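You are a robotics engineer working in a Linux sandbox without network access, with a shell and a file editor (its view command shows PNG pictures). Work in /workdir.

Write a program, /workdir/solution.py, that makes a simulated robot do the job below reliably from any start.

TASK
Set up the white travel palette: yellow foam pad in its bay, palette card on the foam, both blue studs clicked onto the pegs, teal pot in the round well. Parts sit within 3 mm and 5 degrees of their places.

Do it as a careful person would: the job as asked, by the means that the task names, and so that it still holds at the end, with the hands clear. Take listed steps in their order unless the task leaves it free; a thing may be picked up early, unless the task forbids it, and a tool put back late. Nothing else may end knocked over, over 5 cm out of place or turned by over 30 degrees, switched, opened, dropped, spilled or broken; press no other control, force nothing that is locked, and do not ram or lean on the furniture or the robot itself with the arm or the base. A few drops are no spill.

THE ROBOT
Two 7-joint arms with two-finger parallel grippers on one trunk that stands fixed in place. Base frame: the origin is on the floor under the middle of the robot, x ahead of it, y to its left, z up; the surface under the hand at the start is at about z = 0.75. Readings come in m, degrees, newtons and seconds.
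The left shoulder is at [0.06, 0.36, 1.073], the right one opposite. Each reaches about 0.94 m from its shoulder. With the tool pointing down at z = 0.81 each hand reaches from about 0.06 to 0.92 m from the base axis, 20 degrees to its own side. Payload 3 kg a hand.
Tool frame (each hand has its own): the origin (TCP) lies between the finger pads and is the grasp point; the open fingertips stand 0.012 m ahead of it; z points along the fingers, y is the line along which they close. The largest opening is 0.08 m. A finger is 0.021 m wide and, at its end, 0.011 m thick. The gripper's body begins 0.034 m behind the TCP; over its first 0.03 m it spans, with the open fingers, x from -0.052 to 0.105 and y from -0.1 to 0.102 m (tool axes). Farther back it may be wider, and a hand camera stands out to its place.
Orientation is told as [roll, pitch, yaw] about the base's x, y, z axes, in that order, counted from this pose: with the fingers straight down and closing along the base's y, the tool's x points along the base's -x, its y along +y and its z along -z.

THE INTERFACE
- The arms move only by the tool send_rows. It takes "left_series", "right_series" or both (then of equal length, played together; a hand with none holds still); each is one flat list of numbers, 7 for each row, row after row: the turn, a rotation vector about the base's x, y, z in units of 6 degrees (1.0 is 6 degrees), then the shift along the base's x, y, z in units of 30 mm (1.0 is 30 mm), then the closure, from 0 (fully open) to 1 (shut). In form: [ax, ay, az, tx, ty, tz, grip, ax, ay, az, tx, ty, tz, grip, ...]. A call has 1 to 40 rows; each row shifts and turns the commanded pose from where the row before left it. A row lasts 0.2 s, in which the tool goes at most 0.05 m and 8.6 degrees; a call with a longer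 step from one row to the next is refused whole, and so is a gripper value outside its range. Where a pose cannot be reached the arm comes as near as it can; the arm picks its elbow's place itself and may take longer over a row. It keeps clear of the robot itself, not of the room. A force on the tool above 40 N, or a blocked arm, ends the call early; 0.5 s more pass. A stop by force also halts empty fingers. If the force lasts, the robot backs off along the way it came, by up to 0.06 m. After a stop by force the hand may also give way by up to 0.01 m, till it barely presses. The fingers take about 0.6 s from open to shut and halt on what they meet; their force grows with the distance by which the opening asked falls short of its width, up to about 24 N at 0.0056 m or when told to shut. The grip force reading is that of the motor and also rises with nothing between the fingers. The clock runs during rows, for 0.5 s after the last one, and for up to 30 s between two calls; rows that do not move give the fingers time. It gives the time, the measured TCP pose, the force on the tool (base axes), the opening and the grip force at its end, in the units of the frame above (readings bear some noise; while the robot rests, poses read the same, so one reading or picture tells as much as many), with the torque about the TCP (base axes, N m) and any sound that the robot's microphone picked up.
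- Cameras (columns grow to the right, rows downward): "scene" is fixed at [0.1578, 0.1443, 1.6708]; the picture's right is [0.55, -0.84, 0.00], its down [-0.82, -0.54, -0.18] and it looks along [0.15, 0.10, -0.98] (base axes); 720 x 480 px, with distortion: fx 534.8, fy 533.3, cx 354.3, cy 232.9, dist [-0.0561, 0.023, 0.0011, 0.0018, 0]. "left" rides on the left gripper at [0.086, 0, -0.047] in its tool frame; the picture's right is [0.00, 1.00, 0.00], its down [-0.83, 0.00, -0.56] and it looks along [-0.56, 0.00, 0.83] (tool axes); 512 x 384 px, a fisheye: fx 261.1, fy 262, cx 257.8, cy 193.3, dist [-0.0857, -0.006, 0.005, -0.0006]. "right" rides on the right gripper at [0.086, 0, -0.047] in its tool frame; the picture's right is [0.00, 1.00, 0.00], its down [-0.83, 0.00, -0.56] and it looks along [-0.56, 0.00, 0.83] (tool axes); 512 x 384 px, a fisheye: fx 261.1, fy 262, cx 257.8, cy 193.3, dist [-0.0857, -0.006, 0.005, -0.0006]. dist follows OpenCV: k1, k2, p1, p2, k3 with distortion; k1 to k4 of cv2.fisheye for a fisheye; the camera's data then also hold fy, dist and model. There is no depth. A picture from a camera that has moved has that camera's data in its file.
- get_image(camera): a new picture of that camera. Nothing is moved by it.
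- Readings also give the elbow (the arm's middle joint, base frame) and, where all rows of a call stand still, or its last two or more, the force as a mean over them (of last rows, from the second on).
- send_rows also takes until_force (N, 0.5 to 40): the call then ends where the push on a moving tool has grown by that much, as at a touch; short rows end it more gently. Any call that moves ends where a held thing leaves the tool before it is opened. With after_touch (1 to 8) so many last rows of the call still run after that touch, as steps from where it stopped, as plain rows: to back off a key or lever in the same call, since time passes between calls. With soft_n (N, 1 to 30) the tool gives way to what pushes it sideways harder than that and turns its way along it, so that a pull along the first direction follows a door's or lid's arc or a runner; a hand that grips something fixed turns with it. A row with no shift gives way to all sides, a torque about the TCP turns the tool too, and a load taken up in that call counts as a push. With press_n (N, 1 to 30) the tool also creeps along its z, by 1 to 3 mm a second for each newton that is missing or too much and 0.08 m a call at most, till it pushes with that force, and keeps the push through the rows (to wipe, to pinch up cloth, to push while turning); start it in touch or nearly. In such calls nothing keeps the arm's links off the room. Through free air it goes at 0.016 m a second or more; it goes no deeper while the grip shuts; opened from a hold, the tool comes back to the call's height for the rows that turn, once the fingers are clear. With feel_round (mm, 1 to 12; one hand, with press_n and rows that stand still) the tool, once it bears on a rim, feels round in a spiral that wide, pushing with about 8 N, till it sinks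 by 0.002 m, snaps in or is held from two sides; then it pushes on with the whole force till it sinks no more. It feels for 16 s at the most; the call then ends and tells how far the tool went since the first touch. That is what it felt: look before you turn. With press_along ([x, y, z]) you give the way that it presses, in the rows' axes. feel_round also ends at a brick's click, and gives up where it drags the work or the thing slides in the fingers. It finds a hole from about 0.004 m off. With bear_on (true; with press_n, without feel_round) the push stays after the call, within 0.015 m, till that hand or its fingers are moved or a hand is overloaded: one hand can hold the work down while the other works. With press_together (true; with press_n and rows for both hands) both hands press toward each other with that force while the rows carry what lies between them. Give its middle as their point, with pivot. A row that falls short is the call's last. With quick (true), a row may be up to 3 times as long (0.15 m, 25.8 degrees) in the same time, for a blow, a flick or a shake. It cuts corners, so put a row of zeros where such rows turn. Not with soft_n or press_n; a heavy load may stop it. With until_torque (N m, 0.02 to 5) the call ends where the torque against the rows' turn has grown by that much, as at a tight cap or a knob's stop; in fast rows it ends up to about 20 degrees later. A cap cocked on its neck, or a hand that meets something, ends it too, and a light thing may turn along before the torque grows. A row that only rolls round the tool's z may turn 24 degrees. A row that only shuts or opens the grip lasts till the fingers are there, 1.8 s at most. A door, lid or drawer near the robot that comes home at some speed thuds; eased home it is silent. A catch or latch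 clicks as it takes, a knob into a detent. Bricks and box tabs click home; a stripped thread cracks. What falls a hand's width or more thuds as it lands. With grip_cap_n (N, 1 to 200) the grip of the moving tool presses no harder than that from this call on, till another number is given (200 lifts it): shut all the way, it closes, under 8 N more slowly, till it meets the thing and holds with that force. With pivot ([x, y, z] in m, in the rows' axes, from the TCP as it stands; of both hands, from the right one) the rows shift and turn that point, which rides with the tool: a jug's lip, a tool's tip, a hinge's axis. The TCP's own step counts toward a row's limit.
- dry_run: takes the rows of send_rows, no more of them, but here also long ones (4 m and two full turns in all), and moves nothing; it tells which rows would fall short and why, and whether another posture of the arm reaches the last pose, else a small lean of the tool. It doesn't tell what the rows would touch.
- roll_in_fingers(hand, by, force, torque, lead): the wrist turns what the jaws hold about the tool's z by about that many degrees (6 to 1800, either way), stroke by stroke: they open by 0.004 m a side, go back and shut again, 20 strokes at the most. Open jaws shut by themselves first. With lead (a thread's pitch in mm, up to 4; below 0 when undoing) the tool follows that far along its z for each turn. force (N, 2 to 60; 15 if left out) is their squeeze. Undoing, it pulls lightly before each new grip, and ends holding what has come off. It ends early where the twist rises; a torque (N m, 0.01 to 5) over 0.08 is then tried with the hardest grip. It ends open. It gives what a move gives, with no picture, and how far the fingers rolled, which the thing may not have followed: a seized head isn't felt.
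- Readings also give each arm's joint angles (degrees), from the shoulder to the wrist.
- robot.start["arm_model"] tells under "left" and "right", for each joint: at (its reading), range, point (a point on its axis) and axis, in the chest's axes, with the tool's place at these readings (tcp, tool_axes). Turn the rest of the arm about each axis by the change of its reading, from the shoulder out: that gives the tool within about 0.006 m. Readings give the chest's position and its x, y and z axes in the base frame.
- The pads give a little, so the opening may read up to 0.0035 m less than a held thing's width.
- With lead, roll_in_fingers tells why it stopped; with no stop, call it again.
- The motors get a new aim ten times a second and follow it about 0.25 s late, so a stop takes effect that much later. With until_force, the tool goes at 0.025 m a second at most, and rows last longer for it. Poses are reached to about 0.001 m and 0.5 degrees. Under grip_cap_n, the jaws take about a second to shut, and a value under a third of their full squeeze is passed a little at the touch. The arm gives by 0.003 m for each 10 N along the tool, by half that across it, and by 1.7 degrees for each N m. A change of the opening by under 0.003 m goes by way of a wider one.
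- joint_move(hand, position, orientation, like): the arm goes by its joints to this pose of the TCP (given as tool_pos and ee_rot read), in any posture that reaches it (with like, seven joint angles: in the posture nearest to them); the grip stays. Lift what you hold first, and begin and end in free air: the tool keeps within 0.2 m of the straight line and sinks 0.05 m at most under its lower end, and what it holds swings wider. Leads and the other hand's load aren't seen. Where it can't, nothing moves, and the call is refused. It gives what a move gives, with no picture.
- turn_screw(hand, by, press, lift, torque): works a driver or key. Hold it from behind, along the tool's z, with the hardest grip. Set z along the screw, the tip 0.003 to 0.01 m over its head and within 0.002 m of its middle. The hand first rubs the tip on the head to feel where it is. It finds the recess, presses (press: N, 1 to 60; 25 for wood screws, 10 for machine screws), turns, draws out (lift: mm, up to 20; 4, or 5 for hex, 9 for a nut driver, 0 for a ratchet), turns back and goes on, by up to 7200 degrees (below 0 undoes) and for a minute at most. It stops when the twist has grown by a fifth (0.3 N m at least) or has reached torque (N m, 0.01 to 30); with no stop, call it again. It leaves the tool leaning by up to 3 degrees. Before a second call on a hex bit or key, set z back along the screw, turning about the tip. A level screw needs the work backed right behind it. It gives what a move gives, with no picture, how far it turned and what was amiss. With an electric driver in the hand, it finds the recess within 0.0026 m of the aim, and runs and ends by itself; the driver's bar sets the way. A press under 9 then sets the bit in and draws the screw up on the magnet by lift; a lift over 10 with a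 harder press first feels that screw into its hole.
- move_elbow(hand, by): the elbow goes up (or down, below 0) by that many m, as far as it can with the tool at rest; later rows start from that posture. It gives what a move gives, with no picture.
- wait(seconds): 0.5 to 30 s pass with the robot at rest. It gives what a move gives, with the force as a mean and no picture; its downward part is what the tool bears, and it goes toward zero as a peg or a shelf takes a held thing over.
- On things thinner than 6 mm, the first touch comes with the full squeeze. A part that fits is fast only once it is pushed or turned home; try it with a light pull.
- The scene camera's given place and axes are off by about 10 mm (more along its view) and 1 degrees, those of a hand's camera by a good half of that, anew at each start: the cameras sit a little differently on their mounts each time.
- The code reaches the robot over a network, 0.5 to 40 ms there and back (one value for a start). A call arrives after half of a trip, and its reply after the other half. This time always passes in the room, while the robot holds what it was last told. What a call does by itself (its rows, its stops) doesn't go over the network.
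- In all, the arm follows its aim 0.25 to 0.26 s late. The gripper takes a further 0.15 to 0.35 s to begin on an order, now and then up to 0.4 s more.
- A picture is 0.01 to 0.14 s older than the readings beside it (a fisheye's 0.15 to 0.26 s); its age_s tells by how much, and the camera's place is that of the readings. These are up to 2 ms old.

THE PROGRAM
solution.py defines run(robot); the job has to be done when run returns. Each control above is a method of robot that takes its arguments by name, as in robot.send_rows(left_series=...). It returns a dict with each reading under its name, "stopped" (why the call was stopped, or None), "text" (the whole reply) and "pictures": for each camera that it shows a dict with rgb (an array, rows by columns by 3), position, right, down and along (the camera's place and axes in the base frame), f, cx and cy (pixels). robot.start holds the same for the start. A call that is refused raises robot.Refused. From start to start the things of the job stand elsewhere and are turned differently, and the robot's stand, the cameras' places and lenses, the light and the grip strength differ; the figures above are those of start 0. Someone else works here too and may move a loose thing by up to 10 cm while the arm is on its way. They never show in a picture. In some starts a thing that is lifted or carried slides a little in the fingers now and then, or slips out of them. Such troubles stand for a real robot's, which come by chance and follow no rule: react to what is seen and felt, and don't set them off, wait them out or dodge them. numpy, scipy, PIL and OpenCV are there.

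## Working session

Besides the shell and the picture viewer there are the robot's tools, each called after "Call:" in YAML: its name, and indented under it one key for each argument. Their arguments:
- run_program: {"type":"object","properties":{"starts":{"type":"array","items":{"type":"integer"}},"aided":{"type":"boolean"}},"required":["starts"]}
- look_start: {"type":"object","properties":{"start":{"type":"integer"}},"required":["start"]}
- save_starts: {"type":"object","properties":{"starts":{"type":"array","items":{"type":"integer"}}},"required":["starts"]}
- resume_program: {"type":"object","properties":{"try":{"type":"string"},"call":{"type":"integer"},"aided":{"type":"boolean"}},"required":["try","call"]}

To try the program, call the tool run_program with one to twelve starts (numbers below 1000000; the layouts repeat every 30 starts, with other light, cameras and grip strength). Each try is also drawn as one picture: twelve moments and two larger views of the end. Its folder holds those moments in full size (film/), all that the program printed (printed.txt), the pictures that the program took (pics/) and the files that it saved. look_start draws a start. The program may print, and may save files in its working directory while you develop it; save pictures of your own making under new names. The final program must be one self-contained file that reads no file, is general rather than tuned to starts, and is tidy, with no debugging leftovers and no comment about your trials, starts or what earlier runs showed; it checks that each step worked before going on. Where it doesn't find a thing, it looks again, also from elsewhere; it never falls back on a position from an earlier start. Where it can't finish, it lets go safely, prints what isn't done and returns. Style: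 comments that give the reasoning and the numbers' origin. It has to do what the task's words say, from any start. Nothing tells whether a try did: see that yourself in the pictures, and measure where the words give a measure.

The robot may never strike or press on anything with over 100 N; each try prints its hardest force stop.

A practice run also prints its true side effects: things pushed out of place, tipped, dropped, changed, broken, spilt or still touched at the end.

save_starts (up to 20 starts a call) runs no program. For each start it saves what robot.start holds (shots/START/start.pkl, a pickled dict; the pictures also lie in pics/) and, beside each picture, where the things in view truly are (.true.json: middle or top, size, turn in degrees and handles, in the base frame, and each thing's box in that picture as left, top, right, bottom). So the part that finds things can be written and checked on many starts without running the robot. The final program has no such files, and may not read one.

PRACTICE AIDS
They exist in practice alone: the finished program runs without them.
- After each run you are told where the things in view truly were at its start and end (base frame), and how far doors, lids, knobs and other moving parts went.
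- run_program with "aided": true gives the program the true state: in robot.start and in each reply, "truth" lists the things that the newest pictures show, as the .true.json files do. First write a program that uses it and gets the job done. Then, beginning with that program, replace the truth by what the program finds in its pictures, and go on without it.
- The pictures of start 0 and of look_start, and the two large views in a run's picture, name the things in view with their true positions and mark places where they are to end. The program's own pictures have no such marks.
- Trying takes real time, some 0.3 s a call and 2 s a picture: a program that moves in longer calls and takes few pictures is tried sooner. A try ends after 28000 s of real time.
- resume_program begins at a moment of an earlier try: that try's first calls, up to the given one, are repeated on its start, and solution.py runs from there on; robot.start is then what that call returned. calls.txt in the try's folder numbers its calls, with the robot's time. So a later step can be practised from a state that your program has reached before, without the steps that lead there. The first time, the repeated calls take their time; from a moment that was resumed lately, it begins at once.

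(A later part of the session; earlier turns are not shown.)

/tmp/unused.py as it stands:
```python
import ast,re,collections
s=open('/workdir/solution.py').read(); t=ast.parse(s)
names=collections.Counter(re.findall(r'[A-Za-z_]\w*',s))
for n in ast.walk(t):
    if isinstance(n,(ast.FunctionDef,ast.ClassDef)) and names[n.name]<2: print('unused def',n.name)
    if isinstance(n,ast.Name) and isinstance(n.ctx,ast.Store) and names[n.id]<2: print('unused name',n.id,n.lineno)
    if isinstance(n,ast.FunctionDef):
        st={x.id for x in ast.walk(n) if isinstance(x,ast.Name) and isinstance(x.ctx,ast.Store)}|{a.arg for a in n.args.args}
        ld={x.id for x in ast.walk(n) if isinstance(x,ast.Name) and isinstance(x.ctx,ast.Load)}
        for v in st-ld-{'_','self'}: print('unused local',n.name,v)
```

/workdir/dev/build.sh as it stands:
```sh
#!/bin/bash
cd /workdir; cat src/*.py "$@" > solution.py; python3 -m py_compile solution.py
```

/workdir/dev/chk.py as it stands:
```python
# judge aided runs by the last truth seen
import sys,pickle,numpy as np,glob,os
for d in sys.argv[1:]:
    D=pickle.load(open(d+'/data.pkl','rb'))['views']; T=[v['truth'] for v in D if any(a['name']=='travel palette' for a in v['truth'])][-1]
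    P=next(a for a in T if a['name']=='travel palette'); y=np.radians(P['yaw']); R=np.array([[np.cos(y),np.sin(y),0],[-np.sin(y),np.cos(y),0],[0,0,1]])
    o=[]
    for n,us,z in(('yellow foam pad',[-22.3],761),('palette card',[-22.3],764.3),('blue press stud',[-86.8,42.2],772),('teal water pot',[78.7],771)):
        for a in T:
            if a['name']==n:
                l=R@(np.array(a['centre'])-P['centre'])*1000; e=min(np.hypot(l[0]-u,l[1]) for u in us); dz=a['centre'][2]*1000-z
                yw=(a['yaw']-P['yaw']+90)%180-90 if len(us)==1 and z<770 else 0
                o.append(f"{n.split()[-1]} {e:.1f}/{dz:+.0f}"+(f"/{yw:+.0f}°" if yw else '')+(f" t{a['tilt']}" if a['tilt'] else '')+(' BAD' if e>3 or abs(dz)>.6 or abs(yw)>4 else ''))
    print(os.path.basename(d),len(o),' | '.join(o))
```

Call:
run_program:
  starts: [663,693,723,681,682,712,711,672,673,676,677,679]
  aided: true

```text
start 663: the program ran to its end; ended at 583 s after 278 calls; force stops 0; side effects: none; picture: runs/050_start663/film.png
truly, at the start (base frame, m): travel palette middle [0.65, 0.108, 0.761], turned -85.0 degrees; yellow foam pad middle [0.872, 0.176, 0.764], turned -79.0 degrees; palette card middle [0.846, 0.202, 0.758], turned -151.0 degrees; teal water pot middle [0.786, 0.031, 0.765], turned 33.0 degrees; blue press stud middle [0.807, 0.304, 0.757], turned 50.0 degrees; blue press stud middle [0.743, 0.187, 0.757], turned 2.0 degrees; round battlement middle [0.49, 0.578, 0.749], turned 0.0 degrees; pad rest middle [0.7, 0.342, 0.757], turned -90.0 degrees; blue capped turret middle [0.414, 0.64, 0.761], turned 0.0 degrees; short castle wall middle [0.492, 0.678, 0.761], turned 94.0 degrees; gate pier middle [0.418, 0.71, 0.767], turned 7.0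 degrees; model barrel middle [0.878, -0.062, 0.77], turned -90.0 degrees; bottle cap middle [0.895, -0.315, 0.808], turned -82.0 degrees; model crate middle [0.9, -0.135, 0.767], turned -78.0 degrees; light flesh paint bottle middle [0.895, -0.315, 0.784], turned -82.0 degrees
truly, at the end (base frame, m): travel palette middle [0.649, 0.108, 0.761], turned -85.0 degrees; yellow foam pad middle [0.647, 0.13, 0.761], turned -85.0 degrees; palette card middle [0.647, 0.13, 0.764], turned 95.0 degrees; teal water pot middle [0.655, 0.03, 0.771], turned 15.0 degrees; blue press stud middle [0.652, 0.066, 0.772], turned 33.0 degrees; blue press stud middle [0.642, 0.194, 0.772], turned 6.0 degrees; pad rest middle [0.7, 0.342, 0.757], turned -90.0 degrees; model altar middle [0.915, 0.04, 0.766], turned -118.0 degrees; model barrel middle [0.878, -0.062, 0.77], turned -90.0 degrees; work mat middle [0.945, -0.04, 0.751], turned -90.0 degrees; model tower middle [1.005, 0.055, 0.788], turned -90.0 degrees
truly, parts that move: top desk drawer unit drawer slides from 0 (shut) to 315 (open) mm: 0 at the start, 0 to 0 on the way, 0 at the end; second desk drawer unit drawer slides from 0 (shut) to 315 (open) mm: 0 at the start, 0 to 0 on the way, 0 at the end
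pictures 79 robot s 583.2 real s 526

start 693: the program ran to its end; ended at 494 s after 237 calls; force stops 0; side effects: none; picture: runs/050_start693/film.png
truly, at the start (base frame, m): travel palette middle [0.65, 0.108, 0.761], turned -85.0 degrees; yellow foam pad middle [0.872, 0.176, 0.764], turned -79.0 degrees; palette card middle [0.846, 0.202, 0.758], turned -151.0 degrees; teal water pot middle [0.786, 0.031, 0.765], turned 33.0 degrees; blue press stud middle [0.807, 0.304, 0.757], turned 50.0 degrees; blue press stud middle [0.743, 0.187, 0.757], turned 2.0 degrees; pad rest middle [0.7, 0.342, 0.757], turned -90.0 degrees; round battlement middle [0.49, 0.578, 0.749], turned 0.0 degrees; blue capped turret middle [0.414, 0.64, 0.761], turned 0.0 degrees; short castle wall middle [0.492, 0.678, 0.761], turned 94.0 degrees
truly, at the end (base frame, m): travel palette middle [0.65, 0.108, 0.761], turned -85.0 degrees; yellow foam pad middle [0.648, 0.13, 0.761], turned -85.0 degrees; palette card middle [0.648, 0.129, 0.764], turned -85.0 degrees; teal water pot middle [0.657, 0.029, 0.771], turned 16.0 degrees; blue press stud middle [0.653, 0.066, 0.772], turned 32.0 degrees; blue press stud middle [0.643, 0.194, 0.772], turned 3.0 degrees; pad rest middle [0.7, 0.342, 0.757], turned -90.0 degrees; model altar middle [0.915, 0.04, 0.766], turned -118.0 degrees; model barrel middle [0.878, -0.062, 0.77], turned -90.0 degrees; work mat middle [0.945, -0.04, 0.751], turned -90.0 degrees; model crate middle [0.9, -0.135, 0.767], turned -78.0 degrees; model tower middle [1.005, 0.055, 0.788], turned -90.0 degrees
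truly, parts that move: top desk drawer unit drawer slides from 0 (shut) to 315 (open) mm: 0 at the start, 0 to 0 on the way, 0 at the end; second desk drawer unit drawer slides from 0 (shut) to 315 (open) mm: 0 at the start, 0 to 0 on the way, 0 at the end
pictures 63 robot s 494.1 real s 467

start 723: the program ran to its end; ended at 588 s after 289 calls; force stops 0; side effects: none; picture: runs/050_start723/film.png
truly, at the start (base frame, m): travel palette middle [0.65, 0.108, 0.761], turned -85.0 degrees; yellow foam pad middle [0.872, 0.176, 0.764], turned -79.0 degrees; palette card middle [0.846, 0.202, 0.758], turned -151.0 degrees; teal water pot middle [0.786, 0.031, 0.765], turned 33.0 degrees; blue press stud middle [0.807, 0.304, 0.757], turned 50.0 degrees; blue press stud middle [0.743, 0.187, 0.757], turned 2.0 degrees; round battlement middle [0.49, 0.578, 0.749], turned 0.0 degrees; pad rest middle [0.7, 0.342, 0.757], turned -90.0 degrees; blue capped turret middle [0.414, 0.64, 0.761], turned 0.0 degrees; short castle wall middle [0.492, 0.678, 0.761], turned 94.0 degrees; castle base middle [0.24, 0.645, 0.752], turned 0.0 degrees; gate pier middle [0.418, 0.71, 0.767], turned 7.0 degrees; model barrel middle [0.878, -0.062, 0.77], turned -90.0 degrees
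truly, at the end (base frame, m): travel palette middle [0.607, 0.039, 0.761], turned -94.0 degrees; yellow foam pad middle [0.609, 0.061, 0.761], turned -93.0 degrees; palette card middle [0.609, 0.061, 0.764], turned 87.0 degrees; teal water pot middle [0.602, -0.04, 0.771], turned 7.0 degrees; blue press stud middle [0.605, -0.003, 0.772], turned 24.0 degrees; blue press stud middle [0.613, 0.125, 0.772], turned -2.0 degrees; model barrel middle [0.878, -0.062, 0.77], turned -90.0 degrees; pad rest middle [0.7, 0.342, 0.757], turned -90.0 degrees; model altar middle [0.915, 0.04, 0.766], turned -118.0 degrees; model crate middle [0.9, -0.135, 0.767], turned -78.0 degrees; work mat middle [0.945, -0.04, 0.751], turned -90.0 degrees
truly, parts that move: top desk drawer unit drawer slides from 0 (shut) to 315 (open) mm: 0 at the start, 0 to 0 on the way, 0 at the end; second desk drawer unit drawer slides from 0 (shut) to 315 (open) mm: 0 at the start, 0 to 0 on the way, 0 at the end
pictures 85 robot s 587.7 real s 540

start 681: the program ran to its end; ended at 446 s after 227 calls; force stops 0; side effects: none; picture: runs/050_start681/film.png
truly, at the start (base frame, m): travel palette middle [0.655, 0.117, 0.761], turned -95.0 degrees; yellow foam pad middle [0.642, 0.298, 0.766], turned 157.0 degrees; palette card middle [0.795, 0.375, 0.757], turned -176.0 degrees; teal water pot middle [0.745, 0.036, 0.765], turned 53.0 degrees; blue press stud middle [0.776, 0.232, 0.757], turned 81.0 degrees; blue press stud middle [0.749, 0.157, 0.757], turned -151.0 degrees; round battlement middle [0.44, 0.578, 0.749], turned 0.0 degrees; blue capped turret middle [0.364, 0.64, 0.761], turned 0.0 degrees; pad rest middle [0.65, 0.342, 0.757], turned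 -90.0 degrees; short castle wall middle [0.442, 0.678, 0.761], turned 94.0 degrees; gate pier middle [0.368, 0.71, 0.767], turned 7.0 degrees; model barrel middle [0.828, -0.062, 0.77], turned -90.0 degrees; model crate middle [0.85, -0.135, 0.767], turned -78.0 degrees; model altar middle [0.865, 0.04, 0.766], turned -118.0 degrees
truly, at the end (base frame, m): travel palette middle [0.655, 0.117, 0.761], turned -95.0 degrees; yellow foam pad middle [0.656, 0.139, 0.761], turned 85.0 degrees; palette card middle [0.656, 0.139, 0.764], turned 85.0 degrees; teal water pot middle [0.648, 0.038, 0.771], turned 56.0 degrees; blue press stud middle [0.651, 0.075, 0.772], turned 69.0 degrees; blue press stud middle [0.662, 0.203, 0.772], turned -156.0 degrees; pad rest middle [0.65, 0.342, 0.757], turned -90.0 degrees; model altar middle [0.865, 0.04, 0.766], turned -118.0 degrees; model barrel middle [0.828, -0.062, 0.77], turned -90.0 degrees; model tower middle [0.955, 0.055, 0.788], turned -90.0 degrees; work mat middle [0.895, -0.04, 0.751], turned -90.0 degrees; model wall middle [0.925, -0.038, 0.77], turned -66.0 degrees; model crate middle [0.85, -0.135, 0.767], turned -78.0 degrees; palette lid middle [0.937, 0.296, 0.756], turned -92.0 degrees
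truly, parts that move: top desk drawer unit drawer slides from 0 (shut) to 315 (open) mm: 0 at the start, 0 to 0 on the way, 0 at the end; second desk drawer unit drawer slides from 0 (shut) to 315 (open) mm: 0 at the start, 0 to 0 on the way, 0 at the end
pictures 57 robot s 445.9 real s 415

start 682: the program ran to its end; ended at 795 s after 338 calls; force stops 1, the hardest at 40 N; side effects: none; picture: runs/050_start682/film.png
truly, at the start (base frame, m): travel palette middle [0.631, 0.12, 0.761], turned -79.0 degrees; yellow foam pad middle [0.69, 0.315, 0.761], turned -26.0 degrees; palette card middle [0.734, 0.388, 0.762], turned -84.0 degrees; teal water pot middle [0.77, 0.135, 0.765], turned -101.0 degrees; blue press stud middle [0.772, 0.213, 0.757], turned 150.0 degrees; blue press stud middle [0.793, 0.055, 0.757], turned -25.0 degrees; pad rest middle [0.658, 0.399, 0.757], turned -83.0 degrees; round battlement middle [0.49, 0.628, 0.749], turned 0.0 degrees; blue capped turret middle [0.414, 0.69, 0.761], turned 0.0 degrees; model barrel middle [0.878, -0.012, 0.77], turned -90.0 degrees; short castle wall middle [0.492, 0.728, 0.761], turned 94.0 degrees; castle base middle [0.24, 0.695, 0.752], turned 0.0 degrees; gate pier middle [0.418, 0.76, 0.767], turned 7.0 degrees; model crate middle [0.9, -0.085, 0.767], turned -78.0 degrees
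truly, at the end (base frame, m): travel palette middle [0.631, 0.12, 0.761], turned -79.0 degrees; yellow foam pad middle [0.626, 0.142, 0.761], turned -79.0 degrees; palette card middle [0.626, 0.142, 0.764], turned -79.0 degrees; teal water pot middle [0.645, 0.043, 0.771], turned -106.0 degrees; blue press stud middle [0.615, 0.205, 0.772], turned 146.0 degrees; blue press stud middle [0.638, 0.079, 0.772], turned -36.0 degrees; pad rest middle [0.657, 0.398, 0.757], turned -83.0 degrees; model barrel middle [0.878, -0.012, 0.77], turned -90.0 degrees; model altar middle [0.915, 0.09, 0.766], turned -118.0 degrees; model crate middle [0.9, -0.085, 0.767], turned -78.0 degrees; work mat middle [0.945, 0.01, 0.751], turned -90.0 degrees; model wall middle [0.975, 0.012, 0.77], turned -66.0 degrees; model tower middle [1.005, 0.105, 0.788], turned -90.0 degrees
truly, parts that move: top desk drawer unit drawer slides from 0 (shut) to 315 (open) mm: 0 at the start, 0 to 0 on the way, 0 at the end; second desk drawer unit drawer slides from 0 (shut) to 315 (open) mm: 0 at the start, 0 to 0 on the way, 0 at the end; third desk drawer unit drawer slides from 0 (shut) to 315 (open) mm: 0 at the start, 0 to 0 on the way, 0 at the end
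pictures 94 robot s 795.1 real s 837

start 712: the program ran to its end; ended at 1167 s after 475 calls; force stops 0; side effects: none; picture: runs/050_start712/film.png
truly, at the start (base frame, m): travel palette middle [0.631, 0.12, 0.761], turned -79.0 degrees; yellow foam pad middle [0.69, 0.315, 0.761], turned -26.0 degrees; palette card middle [0.734, 0.388, 0.762], turned -84.0 degrees; teal water pot middle [0.77, 0.135, 0.765], turned -101.0 degrees; blue press stud middle [0.772, 0.213, 0.757], turned 150.0 degrees; blue press stud middle [0.793, 0.055, 0.757], turned -25.0 degrees; pad rest middle [0.658, 0.399, 0.757], turned -83.0 degrees; round battlement middle [0.49, 0.628, 0.749], turned 0.0 degrees; model barrel middle [0.878, -0.012, 0.77], turned -90.0 degrees; blue capped turret middle [0.414, 0.69, 0.761], turned 0.0 degrees; model crate middle [0.9, -0.085, 0.767], turned -78.0 degrees; short castle wall middle [0.492, 0.728, 0.761], turned 94.0 degrees; model altar middle [0.915, 0.09, 0.766], turned -118.0 degrees; gate pier middle [0.418, 0.76, 0.767], turned 7.0 degrees; bottle cap middle [0.895, -0.265, 0.808], turned -82.0 degrees; work mat middle [0.945, 0.01, 0.751], turned -90.0 degrees
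truly, at the end (base frame, m): travel palette middle [0.668, 0.053, 0.761], turned -78.0 degrees; yellow foam pad middle [0.663, 0.074, 0.761], turned -78.0 degrees; palette card middle [0.663, 0.074, 0.764], turned -78.0 degrees; teal water pot middle [0.683, -0.025, 0.771], turned -122.0 degrees; blue press stud middle [0.65, 0.137, 0.772], turned 147.0 degrees; blue press stud middle [0.676, 0.012, 0.772], turned -35.0 degrees; model barrel middle [0.878, -0.012, 0.77], turned -90.0 degrees; model altar middle [0.915, 0.09, 0.766], turned -118.0 degrees; model crate middle [0.9, -0.085, 0.767], turned -78.0 degrees; work mat middle [0.945, 0.01, 0.751], turned -90.0 degrees; model wall middle [0.975, 0.012, 0.77], turned -66.0 degrees; pad rest middle [0.658, 0.399, 0.757], turned -83.0 degrees; model tower middle [1.005, 0.105, 0.788], turned -90.0 degrees; model pillar middle [1.01, -0.075, 0.779], turned -65.0 degrees; bottle cap middle [0.895, -0.265, 0.808], turned -82.0 degrees
truly, parts that move: top desk drawer unit drawer slides from 0 (shut) to 315 (open) mm: 0 at the start, 0 to 0 on the way, 0 at the end; second desk drawer unit drawer slides from 0 (shut) to 315 (open) mm: 0 at the start, 0 to 0 on the way, 0 at the end; third desk drawer unit drawer slides from 0 (shut) to 315 (open) mm: 0 at the start, 0 to 0 on the way, 0 at the end
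pictures 152 robot s 1166.5 real s 1164

start 711: the program ran to its end; ended at 485 s after 238 calls; force stops 0; side effects: none; picture: runs/050_start711/film.png
truly, at the start (base frame, m): travel palette middle [0.655, 0.117, 0.761], turned -95.0 degrees; yellow foam pad middle [0.642, 0.298, 0.766], turned 157.0 degrees; palette card middle [0.795, 0.375, 0.757], turned -176.0 degrees; teal water pot middle [0.745, 0.036, 0.765], turned 53.0 degrees; blue press stud middle [0.776, 0.232, 0.757], turned 81.0 degrees; blue press stud middle [0.749, 0.157, 0.757], turned -151.0 degrees; pad rest middle [0.65, 0.342, 0.757], turned -90.0 degrees; model barrel middle [0.828, -0.062, 0.77], turned -90.0 degrees; model crate middle [0.85, -0.135, 0.767], turned -78.0 degrees; bottle cap middle [0.845, -0.315, 0.808], turned -82.0 degrees; round battlement middle [0.44, 0.578, 0.749], turned 0.0 degrees; model altar middle [0.865, 0.04, 0.766], turned -118.0 degrees; light flesh paint bottle middle [0.845, -0.315, 0.784], turned -82.0 degrees; work mat middle [0.895, -0.04, 0.751], turned -90.0 degrees
truly, at the end (base frame, m): travel palette middle [0.655, 0.055, 0.761], turned -95.0 degrees; yellow foam pad middle [0.657, 0.077, 0.761], turned 85.0 degrees; palette card middle [0.656, 0.077, 0.764], turned 85.0 degrees; teal water pot middle [0.648, -0.023, 0.771], turned 40.0 degrees; blue press stud middle [0.651, 0.014, 0.772], turned 68.0 degrees; blue press stud middle [0.663, 0.141, 0.772], turned -156.0 degrees; model barrel middle [0.828, -0.062, 0.77], turned -90.0 degrees; model altar middle [0.865, 0.04, 0.766], turned -118.0 degrees; pad rest middle [0.65, 0.342, 0.757], turned -90.0 degrees; work mat middle [0.895, -0.04, 0.751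], turned -90.0 degrees; model wall middle [0.925, -0.038, 0.77], turned -66.0 degrees; model tower middle [0.955, 0.055, 0.788], turned -90.0 degrees; palette lid middle [0.937, 0.295, 0.756], turned -92.0 degrees
truly, parts that move: third desk drawer unit drawer slides from 0 (shut) to 315 (open) mm: 0 at the start, 0 to 0 on the way, 0 at the end
pictures 69 robot s 484.6 real s 452

start 672: the program ran to its end; ended at 511 s after 257 calls; force stops 0; side effects: none; picture: runs/050_start672/film.png
truly, at the start (base frame, m): travel palette middle [0.641, 0.167, 0.761], turned 82.0 degrees; yellow foam pad middle [0.819, 0.228, 0.76], turned 85.0 degrees; palette card middle [0.841, 0.285, 0.761], turned -177.0 degrees; teal water pot middle [0.775, 0.049, 0.765], turned 75.0 degrees; blue press stud middle [0.673, 0.305, 0.757], turned 113.0 degrees; blue press stud middle [0.779, 0.134, 0.757], turned 179.0 degrees; round battlement middle [0.49, 0.628, 0.749], turned 0.0 degrees; pad rest middle [0.7, 0.392, 0.757], turned -90.0 degrees; blue capped turret middle [0.414, 0.69, 0.761], turned 0.0 degrees; short castle wall middle [0.492, 0.728, 0.761], turned 94.0 degrees; model barrel middle [0.878, -0.012, 0.77], turned -90.0 degrees; gate pier middle [0.418, 0.76, 0.767], turned 7.0 degrees; model crate middle [0.9, -0.085, 0.767], turned -78.0 degrees
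truly, at the end (base frame, m): travel palette middle [0.641, 0.167, 0.761], turned 82.0 degrees; yellow foam pad middle [0.637, 0.144, 0.761], turned 82.0 degrees; palette card middle [0.638, 0.144, 0.764], turned 82.0 degrees; teal water pot middle [0.651, 0.244, 0.771], turned 75.0 degrees; blue press stud middle [0.629, 0.082, 0.772], turned 101.0 degrees; blue press stud middle [0.646, 0.208, 0.772], turned -174.0 degrees; pad rest middle [0.7, 0.392, 0.757], turned -90.0 degrees; model altar middle [0.915, 0.09, 0.766], turned -118.0 degrees; model barrel middle [0.878, -0.012, 0.77], turned -90.0 degrees; work mat middle [0.945, 0.01, 0.751], turned -90.0 degrees; model crate middle [0.9, -0.085, 0.767], turned -78.0 degrees; model tower middle [1.005, 0.105, 0.788], turned -90.0 degrees; model wall middle [0.975, 0.012, 0.77], turned -66.0 degrees
truly, parts that move: top desk drawer unit drawer slides from 0 (shut) to 315 (open) mm: 0 at the start, 0 to 0 on the way, 0 at the end; second desk drawer unit drawer slides from 0 (shut) to 315 (open) mm: 0 at the start, 0 to 0 on the way, 0 at the end; third desk drawer unit drawer slides from 0 (shut) to 315 (open) mm: 0 at the start, 0 to 0 on the way, 0 at the end
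pictures 70 robot s 511.4 real s 491

start 673: the program ran to its end; ended at 863 s after 385 calls; force stops 0; side effects: none; picture: runs/050_start673/film.png
truly, at the start (base frame, m): travel palette middle [0.656, 0.145, 0.761], turned -90.0 degrees; yellow foam pad middle [0.776, 0.279, 0.761], turned -107.0 degrees; palette card middle [0.841, 0.141, 0.759], turned 2.0 degrees; teal water pot middle [0.601, 0.31, 0.765], turned -155.0 degrees; blue press stud middle [0.572, 0.062, 0.757], turned 124.0 degrees; blue press stud middle [0.731, -0.025, 0.757], turned 63.0 degrees; pad rest middle [0.7, 0.342, 0.757], turned -90.0 degrees; round battlement middle [0.49, 0.578, 0.749], turned 0.0 degrees; blue capped turret middle [0.414, 0.64, 0.761], turned 0.0 degrees; short castle wall middle [0.492, 0.678, 0.761], turned 94.0 degrees; gate pier middle [0.418, 0.71, 0.767], turned 7.0 degrees
truly, at the end (base frame, m): travel palette middle [0.657, 0.145, 0.761], turned -90.0 degrees; yellow foam pad middle [0.658, 0.168, 0.761], turned -90.0 degrees; palette card middle [0.656, 0.167, 0.764], turned -90.0 degrees; teal water pot middle [0.656, 0.066, 0.771], turned -163.0 degrees; blue press stud middle [0.657, 0.231, 0.772], turned 138.0 degrees; blue press stud middle [0.656, 0.103, 0.772], turned 63.0 degrees; pad rest middle [0.7, 0.342, 0.757], turned -90.0 degrees; model altar middle [0.919, 0.031, 0.766], turned -116.0 degrees; model barrel middle [0.884, -0.071, 0.77], turned -89.0 degrees; palette lid middle [0.953, 0.306, 0.756], turned -88.0 degrees; model tower middle [1.008, 0.049, 0.788], turned -88.0 degrees; work mat middle [0.951, -0.048, 0.751], turned -88.0 degrees; model wall middle [0.98, -0.044, 0.77], turned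 -64.0 degrees
truly, parts that move: top desk drawer unit drawer slides from 0 (shut) to 315 (open) mm: 0 at the start, 0 to 0 on the way, 0 at the end; second desk drawer unit drawer slides from 0 (shut) to 315 (open) mm: 0 at the start, 0 to 0 on the way, 0 at the end
pictures 116 robot s 863.2 real s 823

start 676: the program ran to its end; ended at 908 s after 372 calls; force stops 0; side effects: none; picture: runs/050_start676/film.png
truly, at the start (base frame, m): travel palette middle [0.642, 0.147, 0.761], turned -90.0 degrees; yellow foam pad middle [0.718, 0.336, 0.767], turned -14.0 degrees; palette card middle [0.833, 0.366, 0.758], turned -93.0 degrees; teal water pot middle [0.776, 0.231, 0.765], turned -139.0 degrees; blue press stud middle [0.623, 0.38, 0.757], turned -136.0 degrees; blue press stud middle [0.732, 0.059, 0.757], turned -120.0 degrees; model barrel middle [0.878, -0.062, 0.77], turned -90.0 degrees; round battlement middle [0.49, 0.578, 0.749], turned 0.0 degrees; model crate middle [0.9, -0.135, 0.767], turned -78.0 degrees; pad rest middle [0.723, 0.367, 0.757], turned -92.0 degrees; blue capped turret middle [0.414, 0.64, 0.761], turned 0.0 degrees; model altar middle [0.915, 0.04, 0.766], turned -118.0 degrees; bottle cap middle [0.895, -0.315, 0.808], turned -82.0 degrees; work mat middle [0.945, -0.04, 0.751], turned -90.0 degrees; short castle wall middle [0.492, 0.678, 0.761], turned 94.0 degrees; model wall middle [0.975, -0.038, 0.77], turned -66.0 degrees
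truly, at the end (base frame, m): travel palette middle [0.641, 0.147, 0.761], turned -90.0 degrees; yellow foam pad middle [0.642, 0.169, 0.761], turned -90.0 degrees; palette card middle [0.641, 0.169, 0.764], turned -90.0 degrees; teal water pot middle [0.641, 0.068, 0.771], turned -147.0 degrees; blue press stud middle [0.641, 0.233, 0.772], turned -150.0 degrees; blue press stud middle [0.642, 0.105, 0.772], turned -128.0 degrees; pad rest middle [0.716, 0.365, 0.757], turned -90.0 degrees; model altar middle [0.915, 0.04, 0.766], turned -118.0 degrees; model barrel middle [0.878, -0.062, 0.77], turned -90.0 degrees; work mat middle [0.945, -0.04, 0.751], turned -90.0 degrees; model tower middle [1.005, 0.055, 0.788], turned -90.0 degrees; palette lid middle [0.972, 0.304, 0.756], turned -86.0 degrees
truly, parts that move: top desk drawer unit drawer slides from 0 (shut) to 315 (open) mm: 0 at the start, 0 to 0 on the way, 0 at the end; second desk drawer unit drawer slides from 0 (shut) to 315 (open) mm: 0 at the start, 0 to 0 on the way, 0 at the end; third desk drawer unit drawer slides from 0 (shut) to 315 (open) mm: 0 at the start, 0 to 0 on the way, 0 at the end
pictures 107 robot s 907.8 real s 951

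start 677: the program ran to its end; ended at 513 s after 240 calls; force stops 0; side effects: none; picture: runs/050_start677/film.png
truly, at the start (base frame, m): travel palette middle [0.372, 0.079, 0.761], turned -83.0 degrees; yellow foam pad middle [0.407, 0.289, 0.761], turned 152.0 degrees; palette card middle [0.567, 0.263, 0.762], turned -37.0 degrees; teal water pot middle [0.476, 0.11, 0.765], turned 134.0 degrees; blue press stud middle [0.289, 0.133, 0.757], turned 60.0 degrees; blue press stud middle [0.416, -0.06, 0.757], turned 61.0 degrees; model tower middle [0.705, 0.055, 0.788], turned -90.0 degrees; model altar middle [0.615, 0.04, 0.766], turned -118.0 degrees; model barrel middle [0.578, -0.062, 0.77], turned -90.0 degrees; model wall middle [0.675, -0.038, 0.77], turned -66.0 degrees; pad rest middle [0.406, 0.365, 0.757], turned -100.0 degrees; work mat middle [0.645, -0.04, 0.751], turned -90.0 degrees; model crate middle [0.6, -0.135, 0.767], turned -78.0 degrees; model pillar middle [0.71, -0.125, 0.779], turned -65.0 degrees; palette lid middle [0.665, 0.281, 0.756], turned -93.0 degrees; bottle cap middle [0.595, -0.315, 0.808], turned -82.0 degrees
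truly, at the end (base frame, m): travel palette middle [0.371, 0.079, 0.761], turned -83.0 degrees; yellow foam pad middle [0.368, 0.101, 0.761], turned 97.0 degrees; palette card middle [0.368, 0.101, 0.764], turned -83.0 degrees; teal water pot middle [0.382, 0.0, 0.771], turned 126.0 degrees; blue press stud middle [0.36, 0.165, 0.772], turned 67.0 degrees; blue press stud middle [0.377, 0.038, 0.772], turned 62.0 degrees; model altar middle [0.615, 0.04, 0.766], turned -118.0 degrees; model barrel middle [0.578, -0.062, 0.77], turned -90.0 degrees; bottle cap middle [0.595, -0.315, 0.808], turned -82.0 degrees; pad rest middle [0.406, 0.365, 0.757], turned -100.0 degrees; light flesh paint bottle middle [0.595, -0.315, 0.784], turned -82.0 degrees; work mat middle [0.645, -0.04, 0.751], turned -90.0 degrees; model crate middle [0.6, -0.135, 0.767], turned -78.0 degrees; model tower middle [0.705, 0.055, 0.788], turned -90.0 degrees; model wall middle [0.675, -0.038, 0.77], turned -66.0 degrees; palette lid middle [0.665, 0.281, 0.756], turned -93.0 degrees
truly, parts that move: top desk drawer unit drawer slides from 0 (shut) to 315 (open) mm: 0 at the start, 0 to 0 on the way, 0 at the end; second desk drawer unit drawer slides from 0 (shut) to 315 (open) mm: 0 at the start, 0 to 0 on the way, 0 at the end
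pictures 70 robot s 512.6 real s 491

start 679: the program ran to its end; ended at 483 s after 228 calls; force stops 1, the hardest at 40 N; side effects: none; picture: runs/050_start679/film.png
truly, at the start (base frame, m): travel palette middle [0.448, 0.149, 0.761], turned -87.0 degrees; yellow foam pad middle [0.684, 0.174, 0.763], turned -161.0 degrees; palette card middle [0.581, 0.427, 0.75], turned -54.0 degrees; teal water pot middle [0.584, 0.027, 0.765], turned 147.0 degrees; blue press stud middle [0.577, -0.029, 0.757], turned -119.0 degrees; blue press stud middle [0.532, 0.11, 0.757], turned 122.0 degrees; pad rest middle [0.5, 0.342, 0.757], turned -90.0 degrees; model barrel middle [0.678, -0.062, 0.77], turned -90.0 degrees; round battlement middle [0.29, 0.578, 0.749], turned 0.0 degrees; model crate middle [0.7, -0.135, 0.767], turned -78.0 degrees; model altar middle [0.715, 0.04, 0.766], turned -118.0 degrees; work mat middle [0.745, -0.04, 0.751], turned -90.0 degrees; model wall middle [0.775, -0.038, 0.77], turned -66.0 degrees; short castle wall middle [0.292, 0.678, 0.761], turned 94.0 degrees; bottle cap middle [0.695, -0.315, 0.808], turned -82.0 degrees; blue capped turret middle [0.214, 0.64, 0.761], turned 0.0 degrees
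truly, at the end (base frame, m): travel palette middle [0.448, 0.149, 0.761], turned -87.0 degrees; yellow foam pad middle [0.446, 0.17, 0.761], turned 93.0 degrees; palette card middle [0.447, 0.171, 0.764], turned -87.0 degrees; teal water pot middle [0.453, 0.07, 0.771], turned 150.0 degrees; blue press stud middle [0.45, 0.107, 0.772], turned -123.0 degrees; blue press stud middle [0.443, 0.234, 0.772], turned 124.0 degrees; pad rest middle [0.5, 0.342, 0.757], turned -90.0 degrees; model altar middle [0.715, 0.04, 0.766], turned -118.0 degrees; model barrel middle [0.678, -0.062, 0.77], turned -90.0 degrees; bottle cap middle [0.695, -0.315, 0.808], turned -82.0 degrees; model tower middle [0.805, 0.055, 0.788], turned -90.0 degrees; work mat middle [0.745, -0.04, 0.751], turned -90.0 degrees; light flesh paint bottle middle [0.695, -0.315, 0.784], turned -82.0 degrees; palette lid middle [0.782, 0.287, 0.756], turned -79.0 degrees
pictures 60 robot s 483.4 real s 453
```

```bash
cd /workdir && python3 dev/chk.py runs/050_start* ; for d in runs/050_start*; do echo $d snaps $(grep -c snap $d/log.txt) pops $(grep -c -w pop $d/log.txt) $(grep -i "not done" $d/printed.txt); done
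```

```text
050_start663 5 pad 0.2/+0 | card 0.2/-0 | stud 0.7/+0 | stud 0.7/+0 | pot 0.9/+0
050_start672 5 pad 1.3/+0 | card 0.9/-0 | stud 1.0/+0 | stud 1.2/+0 | pot 1.3/+0
050_start673 5 pad 1.2/+0 | card 1.0/-0 | stud 0.8/+0 | stud 1.0/+0 | pot 1.0/+0
050_start676 5 pad 1.0/+0 | card 0.3/-0 | stud 0.8/+0 | stud 1.0/+0 | pot 0.3/+0
050_start677 5 pad 0.3/+0 | card 0.3/-0 | stud 0.4/+0 | stud 1.2/+0 | pot 1.7/+0
050_start679 5 pad 1.5/+0 | card 0.3/-0 | stud 0.3/+0 | stud 1.7/+0 | pot 1.0/+0
050_start681 5 pad 1.0/+0 | card 1.0/-0 | stud 0.3/+0 | stud 0.7/+0 | pot 0.6/+0
050_start682 5 pad 0.8/+0 | card 0.8/-0 | stud 0.6/+0 | stud 1.1/+0 | pot 1.0/+0
050_start693 5 pad 0.2/+0 | card 1.2/-0 | stud 0.7/+0 | stud 0.7/+0 | pot 0.6/+0
050_start711 5 pad 0.2/+0 | card 1.0/-0 | stud 1.1/+0 | stud 0.6/+0 | pot 0.4/+0
050_start712 5 pad 0.9/+0 | card 0.9/-0 | stud 0.9/+0 | stud 0.8/+0 | pot 1.7/+0
050_start723 5 pad 0.5/+0/+1° | card 0.5/-0/+1° | stud 0.9/+0 | stud 0.6/+0 | pot 0.7/+0
runs/050_start663 snaps 2 pops 0
runs/050_start672 snaps 2 pops 0
runs/050_start673 snaps 2 pops 0
runs/050_start676 snaps 2 pops 0
runs/050_start677 snaps 2 pops 0
runs/050_start679 snaps 2 pops 0
runs/050_start681 snaps 2 pops 0
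runs/050_start682 snaps 2 pops 0
runs/050_start693 snaps 2 pops 0
runs/050_start711 snaps 2 pops 0
runs/050_start712 snaps 2 pops 0
runs/050_start723 snaps 2 pops 0
```

```bash
cd /workdir && cat dev/ev.sh; W=900 dev/ev.sh 050_start712 050_start682 050_start679 050_start673 050_start676 050_start663
```

```text
#!/bin/bash
# notable events only
for r in "$@"; do echo "== $r"; grep -E 'advance [a-z]|(hover|push_in|seat|palette_stays) -> False|!!|set_down$|LANDED|choose_(drag|push|spread) ->|LEANT|SHORT|ELBOW|right_up [a-z]|passed its limit|thud|pop|find_palette$|blocked|Traceback|settle False|left the tool' /workdir/runs/$r/log.txt | sed -E 's/ +/ /g; s/\[ /[/g; s/advance (foam|card|pot).*/\1/; s/advance stud on the (.....).*/\1/; s/ -> False/-/; s/!! Lost in /!/; s/\* stopped.*left the tool.*/SLIP/; s/^\[([0-9]+)\.[0-9]\] (foam|card|pot|outer|inner)$/\1:\2/; s/^\[[0-9.]+\] //; s/choose_([a-z]+) ->.*/\1/; s/\* stopped.*passed its limit.*/40N/; s/\. / /g; s/\.\]/]/; s/ \[0\.7[0-9]*, 0\.[0-9]*\]//' | cut -c1-60 | tr '\n' ' ' | sed -E 's/ +/ /g' | cut -c1-${W:-900}; echo; done
== 050_start712
find_palette find_palette 129:foam settle False [681.5 315.9 769.9] [0.1 -0.5 0 ] [-0.46 -0.22 ready_to_seat- 185:foam 265:card !pick 368:card push !advance 472:card SLIP !pick 561:card SLIP !carry 653:card !pick 761:card push !advance 867:card settle False [665.8 58.9 776.6] [0.1 -0.6 -1 ] [0.18 0.14 -0 949:outer 1025:inner 1101:pot 

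== 050_start682
find_palette 81:foam ready_to_seat- 140:foam 220:card !pick 329:card push 40N !advance 438:card 523:outer 598:inner ready_to_seat- 651:inner 726:pot 

== 050_start679
find_palette 40N 100:foam ELBOW 69.8 190:card 264:outer 346:inner 422:pot 

== 050_start673
find_palette 80:foam ready_to_seat- 133:foam 215:card !pick 298:card push !advance 392:card SLIP !carry 482:card SLIP !carry 585:card 653:outer 728:inner 801:pot 

== 050_start676
find_palette 79:foam 161:card !pick 254:card push !advance 353:card !pinch 489:card drag spread !advance 610:card 691:outer 770:inner 845:pot 

== 050_start663
find_palette 111:foam palette_stays- hover- !advance 203:foam 295:card 365:outer 439:inner 521:pot 
```

```bash
cd /workdir && grep -n -B8 -A5 'passed its limit' runs/050_start679/log.txt | cut -c1-260; echo ------; grep -n -B8 -A6 'passed its limit' runs/050_start682/log.txt | cut -c1-260; echo; grep -l 'passed its limit' runs/04[2-9]*/log.txt runs/050*/log.txt | wc -l; ls runs/04[2-9]*/log.txt runs/050*/log.txt | wc -l; for f in $(grep -l 'passed its limit' runs/04[2-9]*/log.txt runs/050*/log.txt); do echo $f; grep 'passed its limit' $f | cut -c1-200; done
```

```text
22-[  70.2]      stud[531.7 109.5 750.6] y0.0 p-3.0 r0.0 m0.85 ERR[ 0.  -0.5  0.6] 0.0
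23-[  70.2]      stud[576.9 -28.9 751.4] y0.0 p-1.7 r2.4 m0.84 ERR[ 0.1 -0.2  1.3] 0.0
24-[  70.2]      pot[582.8  29.7 749.9] y0.1 p-2.0 r6.2 m0.79 ERR[-0.6  1.1 -0.2] 0.0
25-[  70.2]      pad rest[499.8 342.  750. ] y0.0 p0.0 r0.0 m0.83 ERR[-0.2 -0.   0. ] 0.0
26-[  70.2]      lid[780.5 285.8 750. ] y101.0 p0.0 r0.0 m0.64 ERR[-1.5 -1.2  0. ] -0.0
27-[  70.2]      cutting mat[740. -35. 750.] y91.9 p0.0 r0.0 m0.59 ERR[-5.   5.   0.5] 1.9
28-[  70.2]   feel [520. 170. 750.] 
29-[  82.6]     jaws 4.0 -> 3.8 at [657.4 181.9 856.7] [ 0.5 -0.7 -0.6]
30:[  97.6]     * stopped in row 38 (left hand): the force on the tool passed its limit   [519.6 169.9 762.1] [-1.2, 0.9, 0.8] w 4.0
31-[ 100.7]     jaws 80.0 -> 80.0 at [519.4 169.9 802.3] [-0.2  0.2  0.2]
32-[ 100.7]   feel -> 0.1
33-[ 100.7]   fit palette[447.8 149.1 750.1] y-86.7 p0.0 r0.0 m0.99 ERR[-0.2  0.1 -3.7] 0.3
34-[ 100.7] level 750.1 mount [ 90.05   0.74 -59.75] cast [-0.1   0.09]
35-[ 100.7] === checkpoint call 36
------
155-[ 353.8]   choose_grip card[741.2 388.1 758. ] y96.5 p-0.0 r17.5 m0.99 ERR[-0.7  0.1  0.3] 0.5
156-[ 353.8]   choose_grip -> (tool[741.  392.1 762.8] yaw -84 lean 5.0 st 0.604, 66.0)
157-[ 353.8]   shift card[741.2 388.1 758. ] y96.5 p-0.0 r17.5 m0.99 ERR[-0.7  0.1  0.3] 0.5
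158-[ 353.8]     choose_push card[741.2 388.1 758. ] y96.5 p-0.0 r17.5 m0.99 ERR[-0.7  0.1  0.3] 0.5
159-[ 353.8]     choose_push -> (tool[703.1 368.7 762.6] yaw 6 lean 0.0 st 0.564, [31.4  3.6  0. ])
160-[ 353.8]     approach tool[703.1 368.7 762.6] yaw 6 lean 0.0 st 0.564
161-[ 388.6]       jaws 20.0 -> 20.2 at [758.4 410.6 848.6] [0.5 0.4 0.4]
162-[ 392.2]     approach -> True
163:[ 395.5]     * stopped in row 14 (left hand): the force on the tool passed its limit   [701.1 370.  762.2] [0.9, 0.6, 0.3] w 20.2
164-[ 398.5]     settle True [703.5 368.4 762. ] [ 0.4 -0.3 -0.6] [ 0.    0.   -0.19]
165-[ 400.6]     * stopped in row 8 (left hand): the force on the tool changed by as much  [714.5 369.4 762.1] [-0.6, 0.1, 1.0] w 20.2
166-[ 400.6]   !! Lost in advance 
167-[ 400.6] let_go
168-[ 403.6] search
169-[ 403.6]   review

10
86
runs/042_start433/log.txt
[ 244.9]         * stopped in row 5 (left hand): the force on the tool passed its limit a  [828.5 139.7 765.3] [-0.4, 0.7, -0.7] w 65.8
runs/042_start434/log.txt
[  71.4]     * stopped in row 37 (left hand): the force on the tool passed its limit   [713.3 184.6 762. ] [0.5, 0.7, 0.5] w 3.8
runs/042_start463/log.txt
[ 239.2]         * stopped in row 5 (left hand): the force on the tool passed its limit a  [827.6 139.5 765.4] [-0.1, 0.7, -0.2] w 66.4
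runs/043_start452/log.txt
[ 835.6]         * stopped in row 1 (left hand): the force on the tool passed its limit a  [678.8 150.  762. ] [0.9, 0.1, 0.2] w 54.1
runs/043_start470/log.txt
[  74.1]     * stopped in row 36 (left hand): the force on the tool passed its limit   [669.8 215.1 762.1] [1.1, -0.1, 0.5] w 3.0
runs/044_start600/log.txt
[ 142.9]     * stopped in row 37 (left hand): the force on the tool passed its limit   [355.7 184.8 762.3] [0.2, 0.3, 0.3] w 4.4
[ 542.1]       * stopped in row 13 (left hand): the force on the tool passed its limit   [275.2 239.1 791.3] [1.3, 0.6, -0.9] w 4.0
[ 542.7]       * stopped in row 1 (left hand): the force on the tool passed its limit a  [275.1 239.1 791.1] [-3.0, -0.4, 4.7] w 4.0
runs/047_start629/log.txt
[ 429.1]         * stopped in row 5 (left hand): the force on the tool passed its limit a  [386.9 392.2 762.3] [-0.9, -0.3, 0.8] w 60.2
runs/047_start659/log.txt
[ 431.5]         * stopped in row 1 (left hand): the force on the tool passed its limit a  [345.1 281.9 776.3] [0.1, 0.5, -0.5] w 59.6
runs/050_start679/log.txt
[  97.6]     * stopped in row 38 (left hand): the force on the tool passed its limit   [519.6 169.9 762.1] [-1.2, 0.9, 0.8] w 4.0
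runs/050_start682/log.txt
[ 395.5]     * stopped in row 14 (left hand): the force on the tool passed its limit   [701.1 370.  762.2] [0.9, 0.6, 0.3] w 20.2
```

```bash
cd /workdir && dev/build.sh && cp solution.py dev/solution_051.py && rm -rf dev/src_051 && cp -r src dev/src_051 && python3 /tmp/unused.py; awk 'length>120' solution.py; grep -n -E 'open\(|truth|print\(|import ' solution.py; grep -n -i -E '#.*(start [0-9]|trial|try |tries|run [0-9]|earlier)' solution.py; wc -l solution.py; timeout 200 python3 dev/smoke.py 031_start324 2>&1 | tail -3
```

```text
unused def run
unused local edges eye
unused local edges eye
unused local edges eye
14:from itertools import islice, product
16:import cv2
17:import numpy as np
18:from scipy.ndimage import gaussian_filter1d
19:from scipy.optimize import least_squares
20:from scipy.spatial import ConvexHull
21:from scipy.spatial.transform import Rotation as Rot
1806:        print(f"Not done: {', '.join(job.missing())}. Reason: {trouble!r}")
1810 solution.py
enough
```

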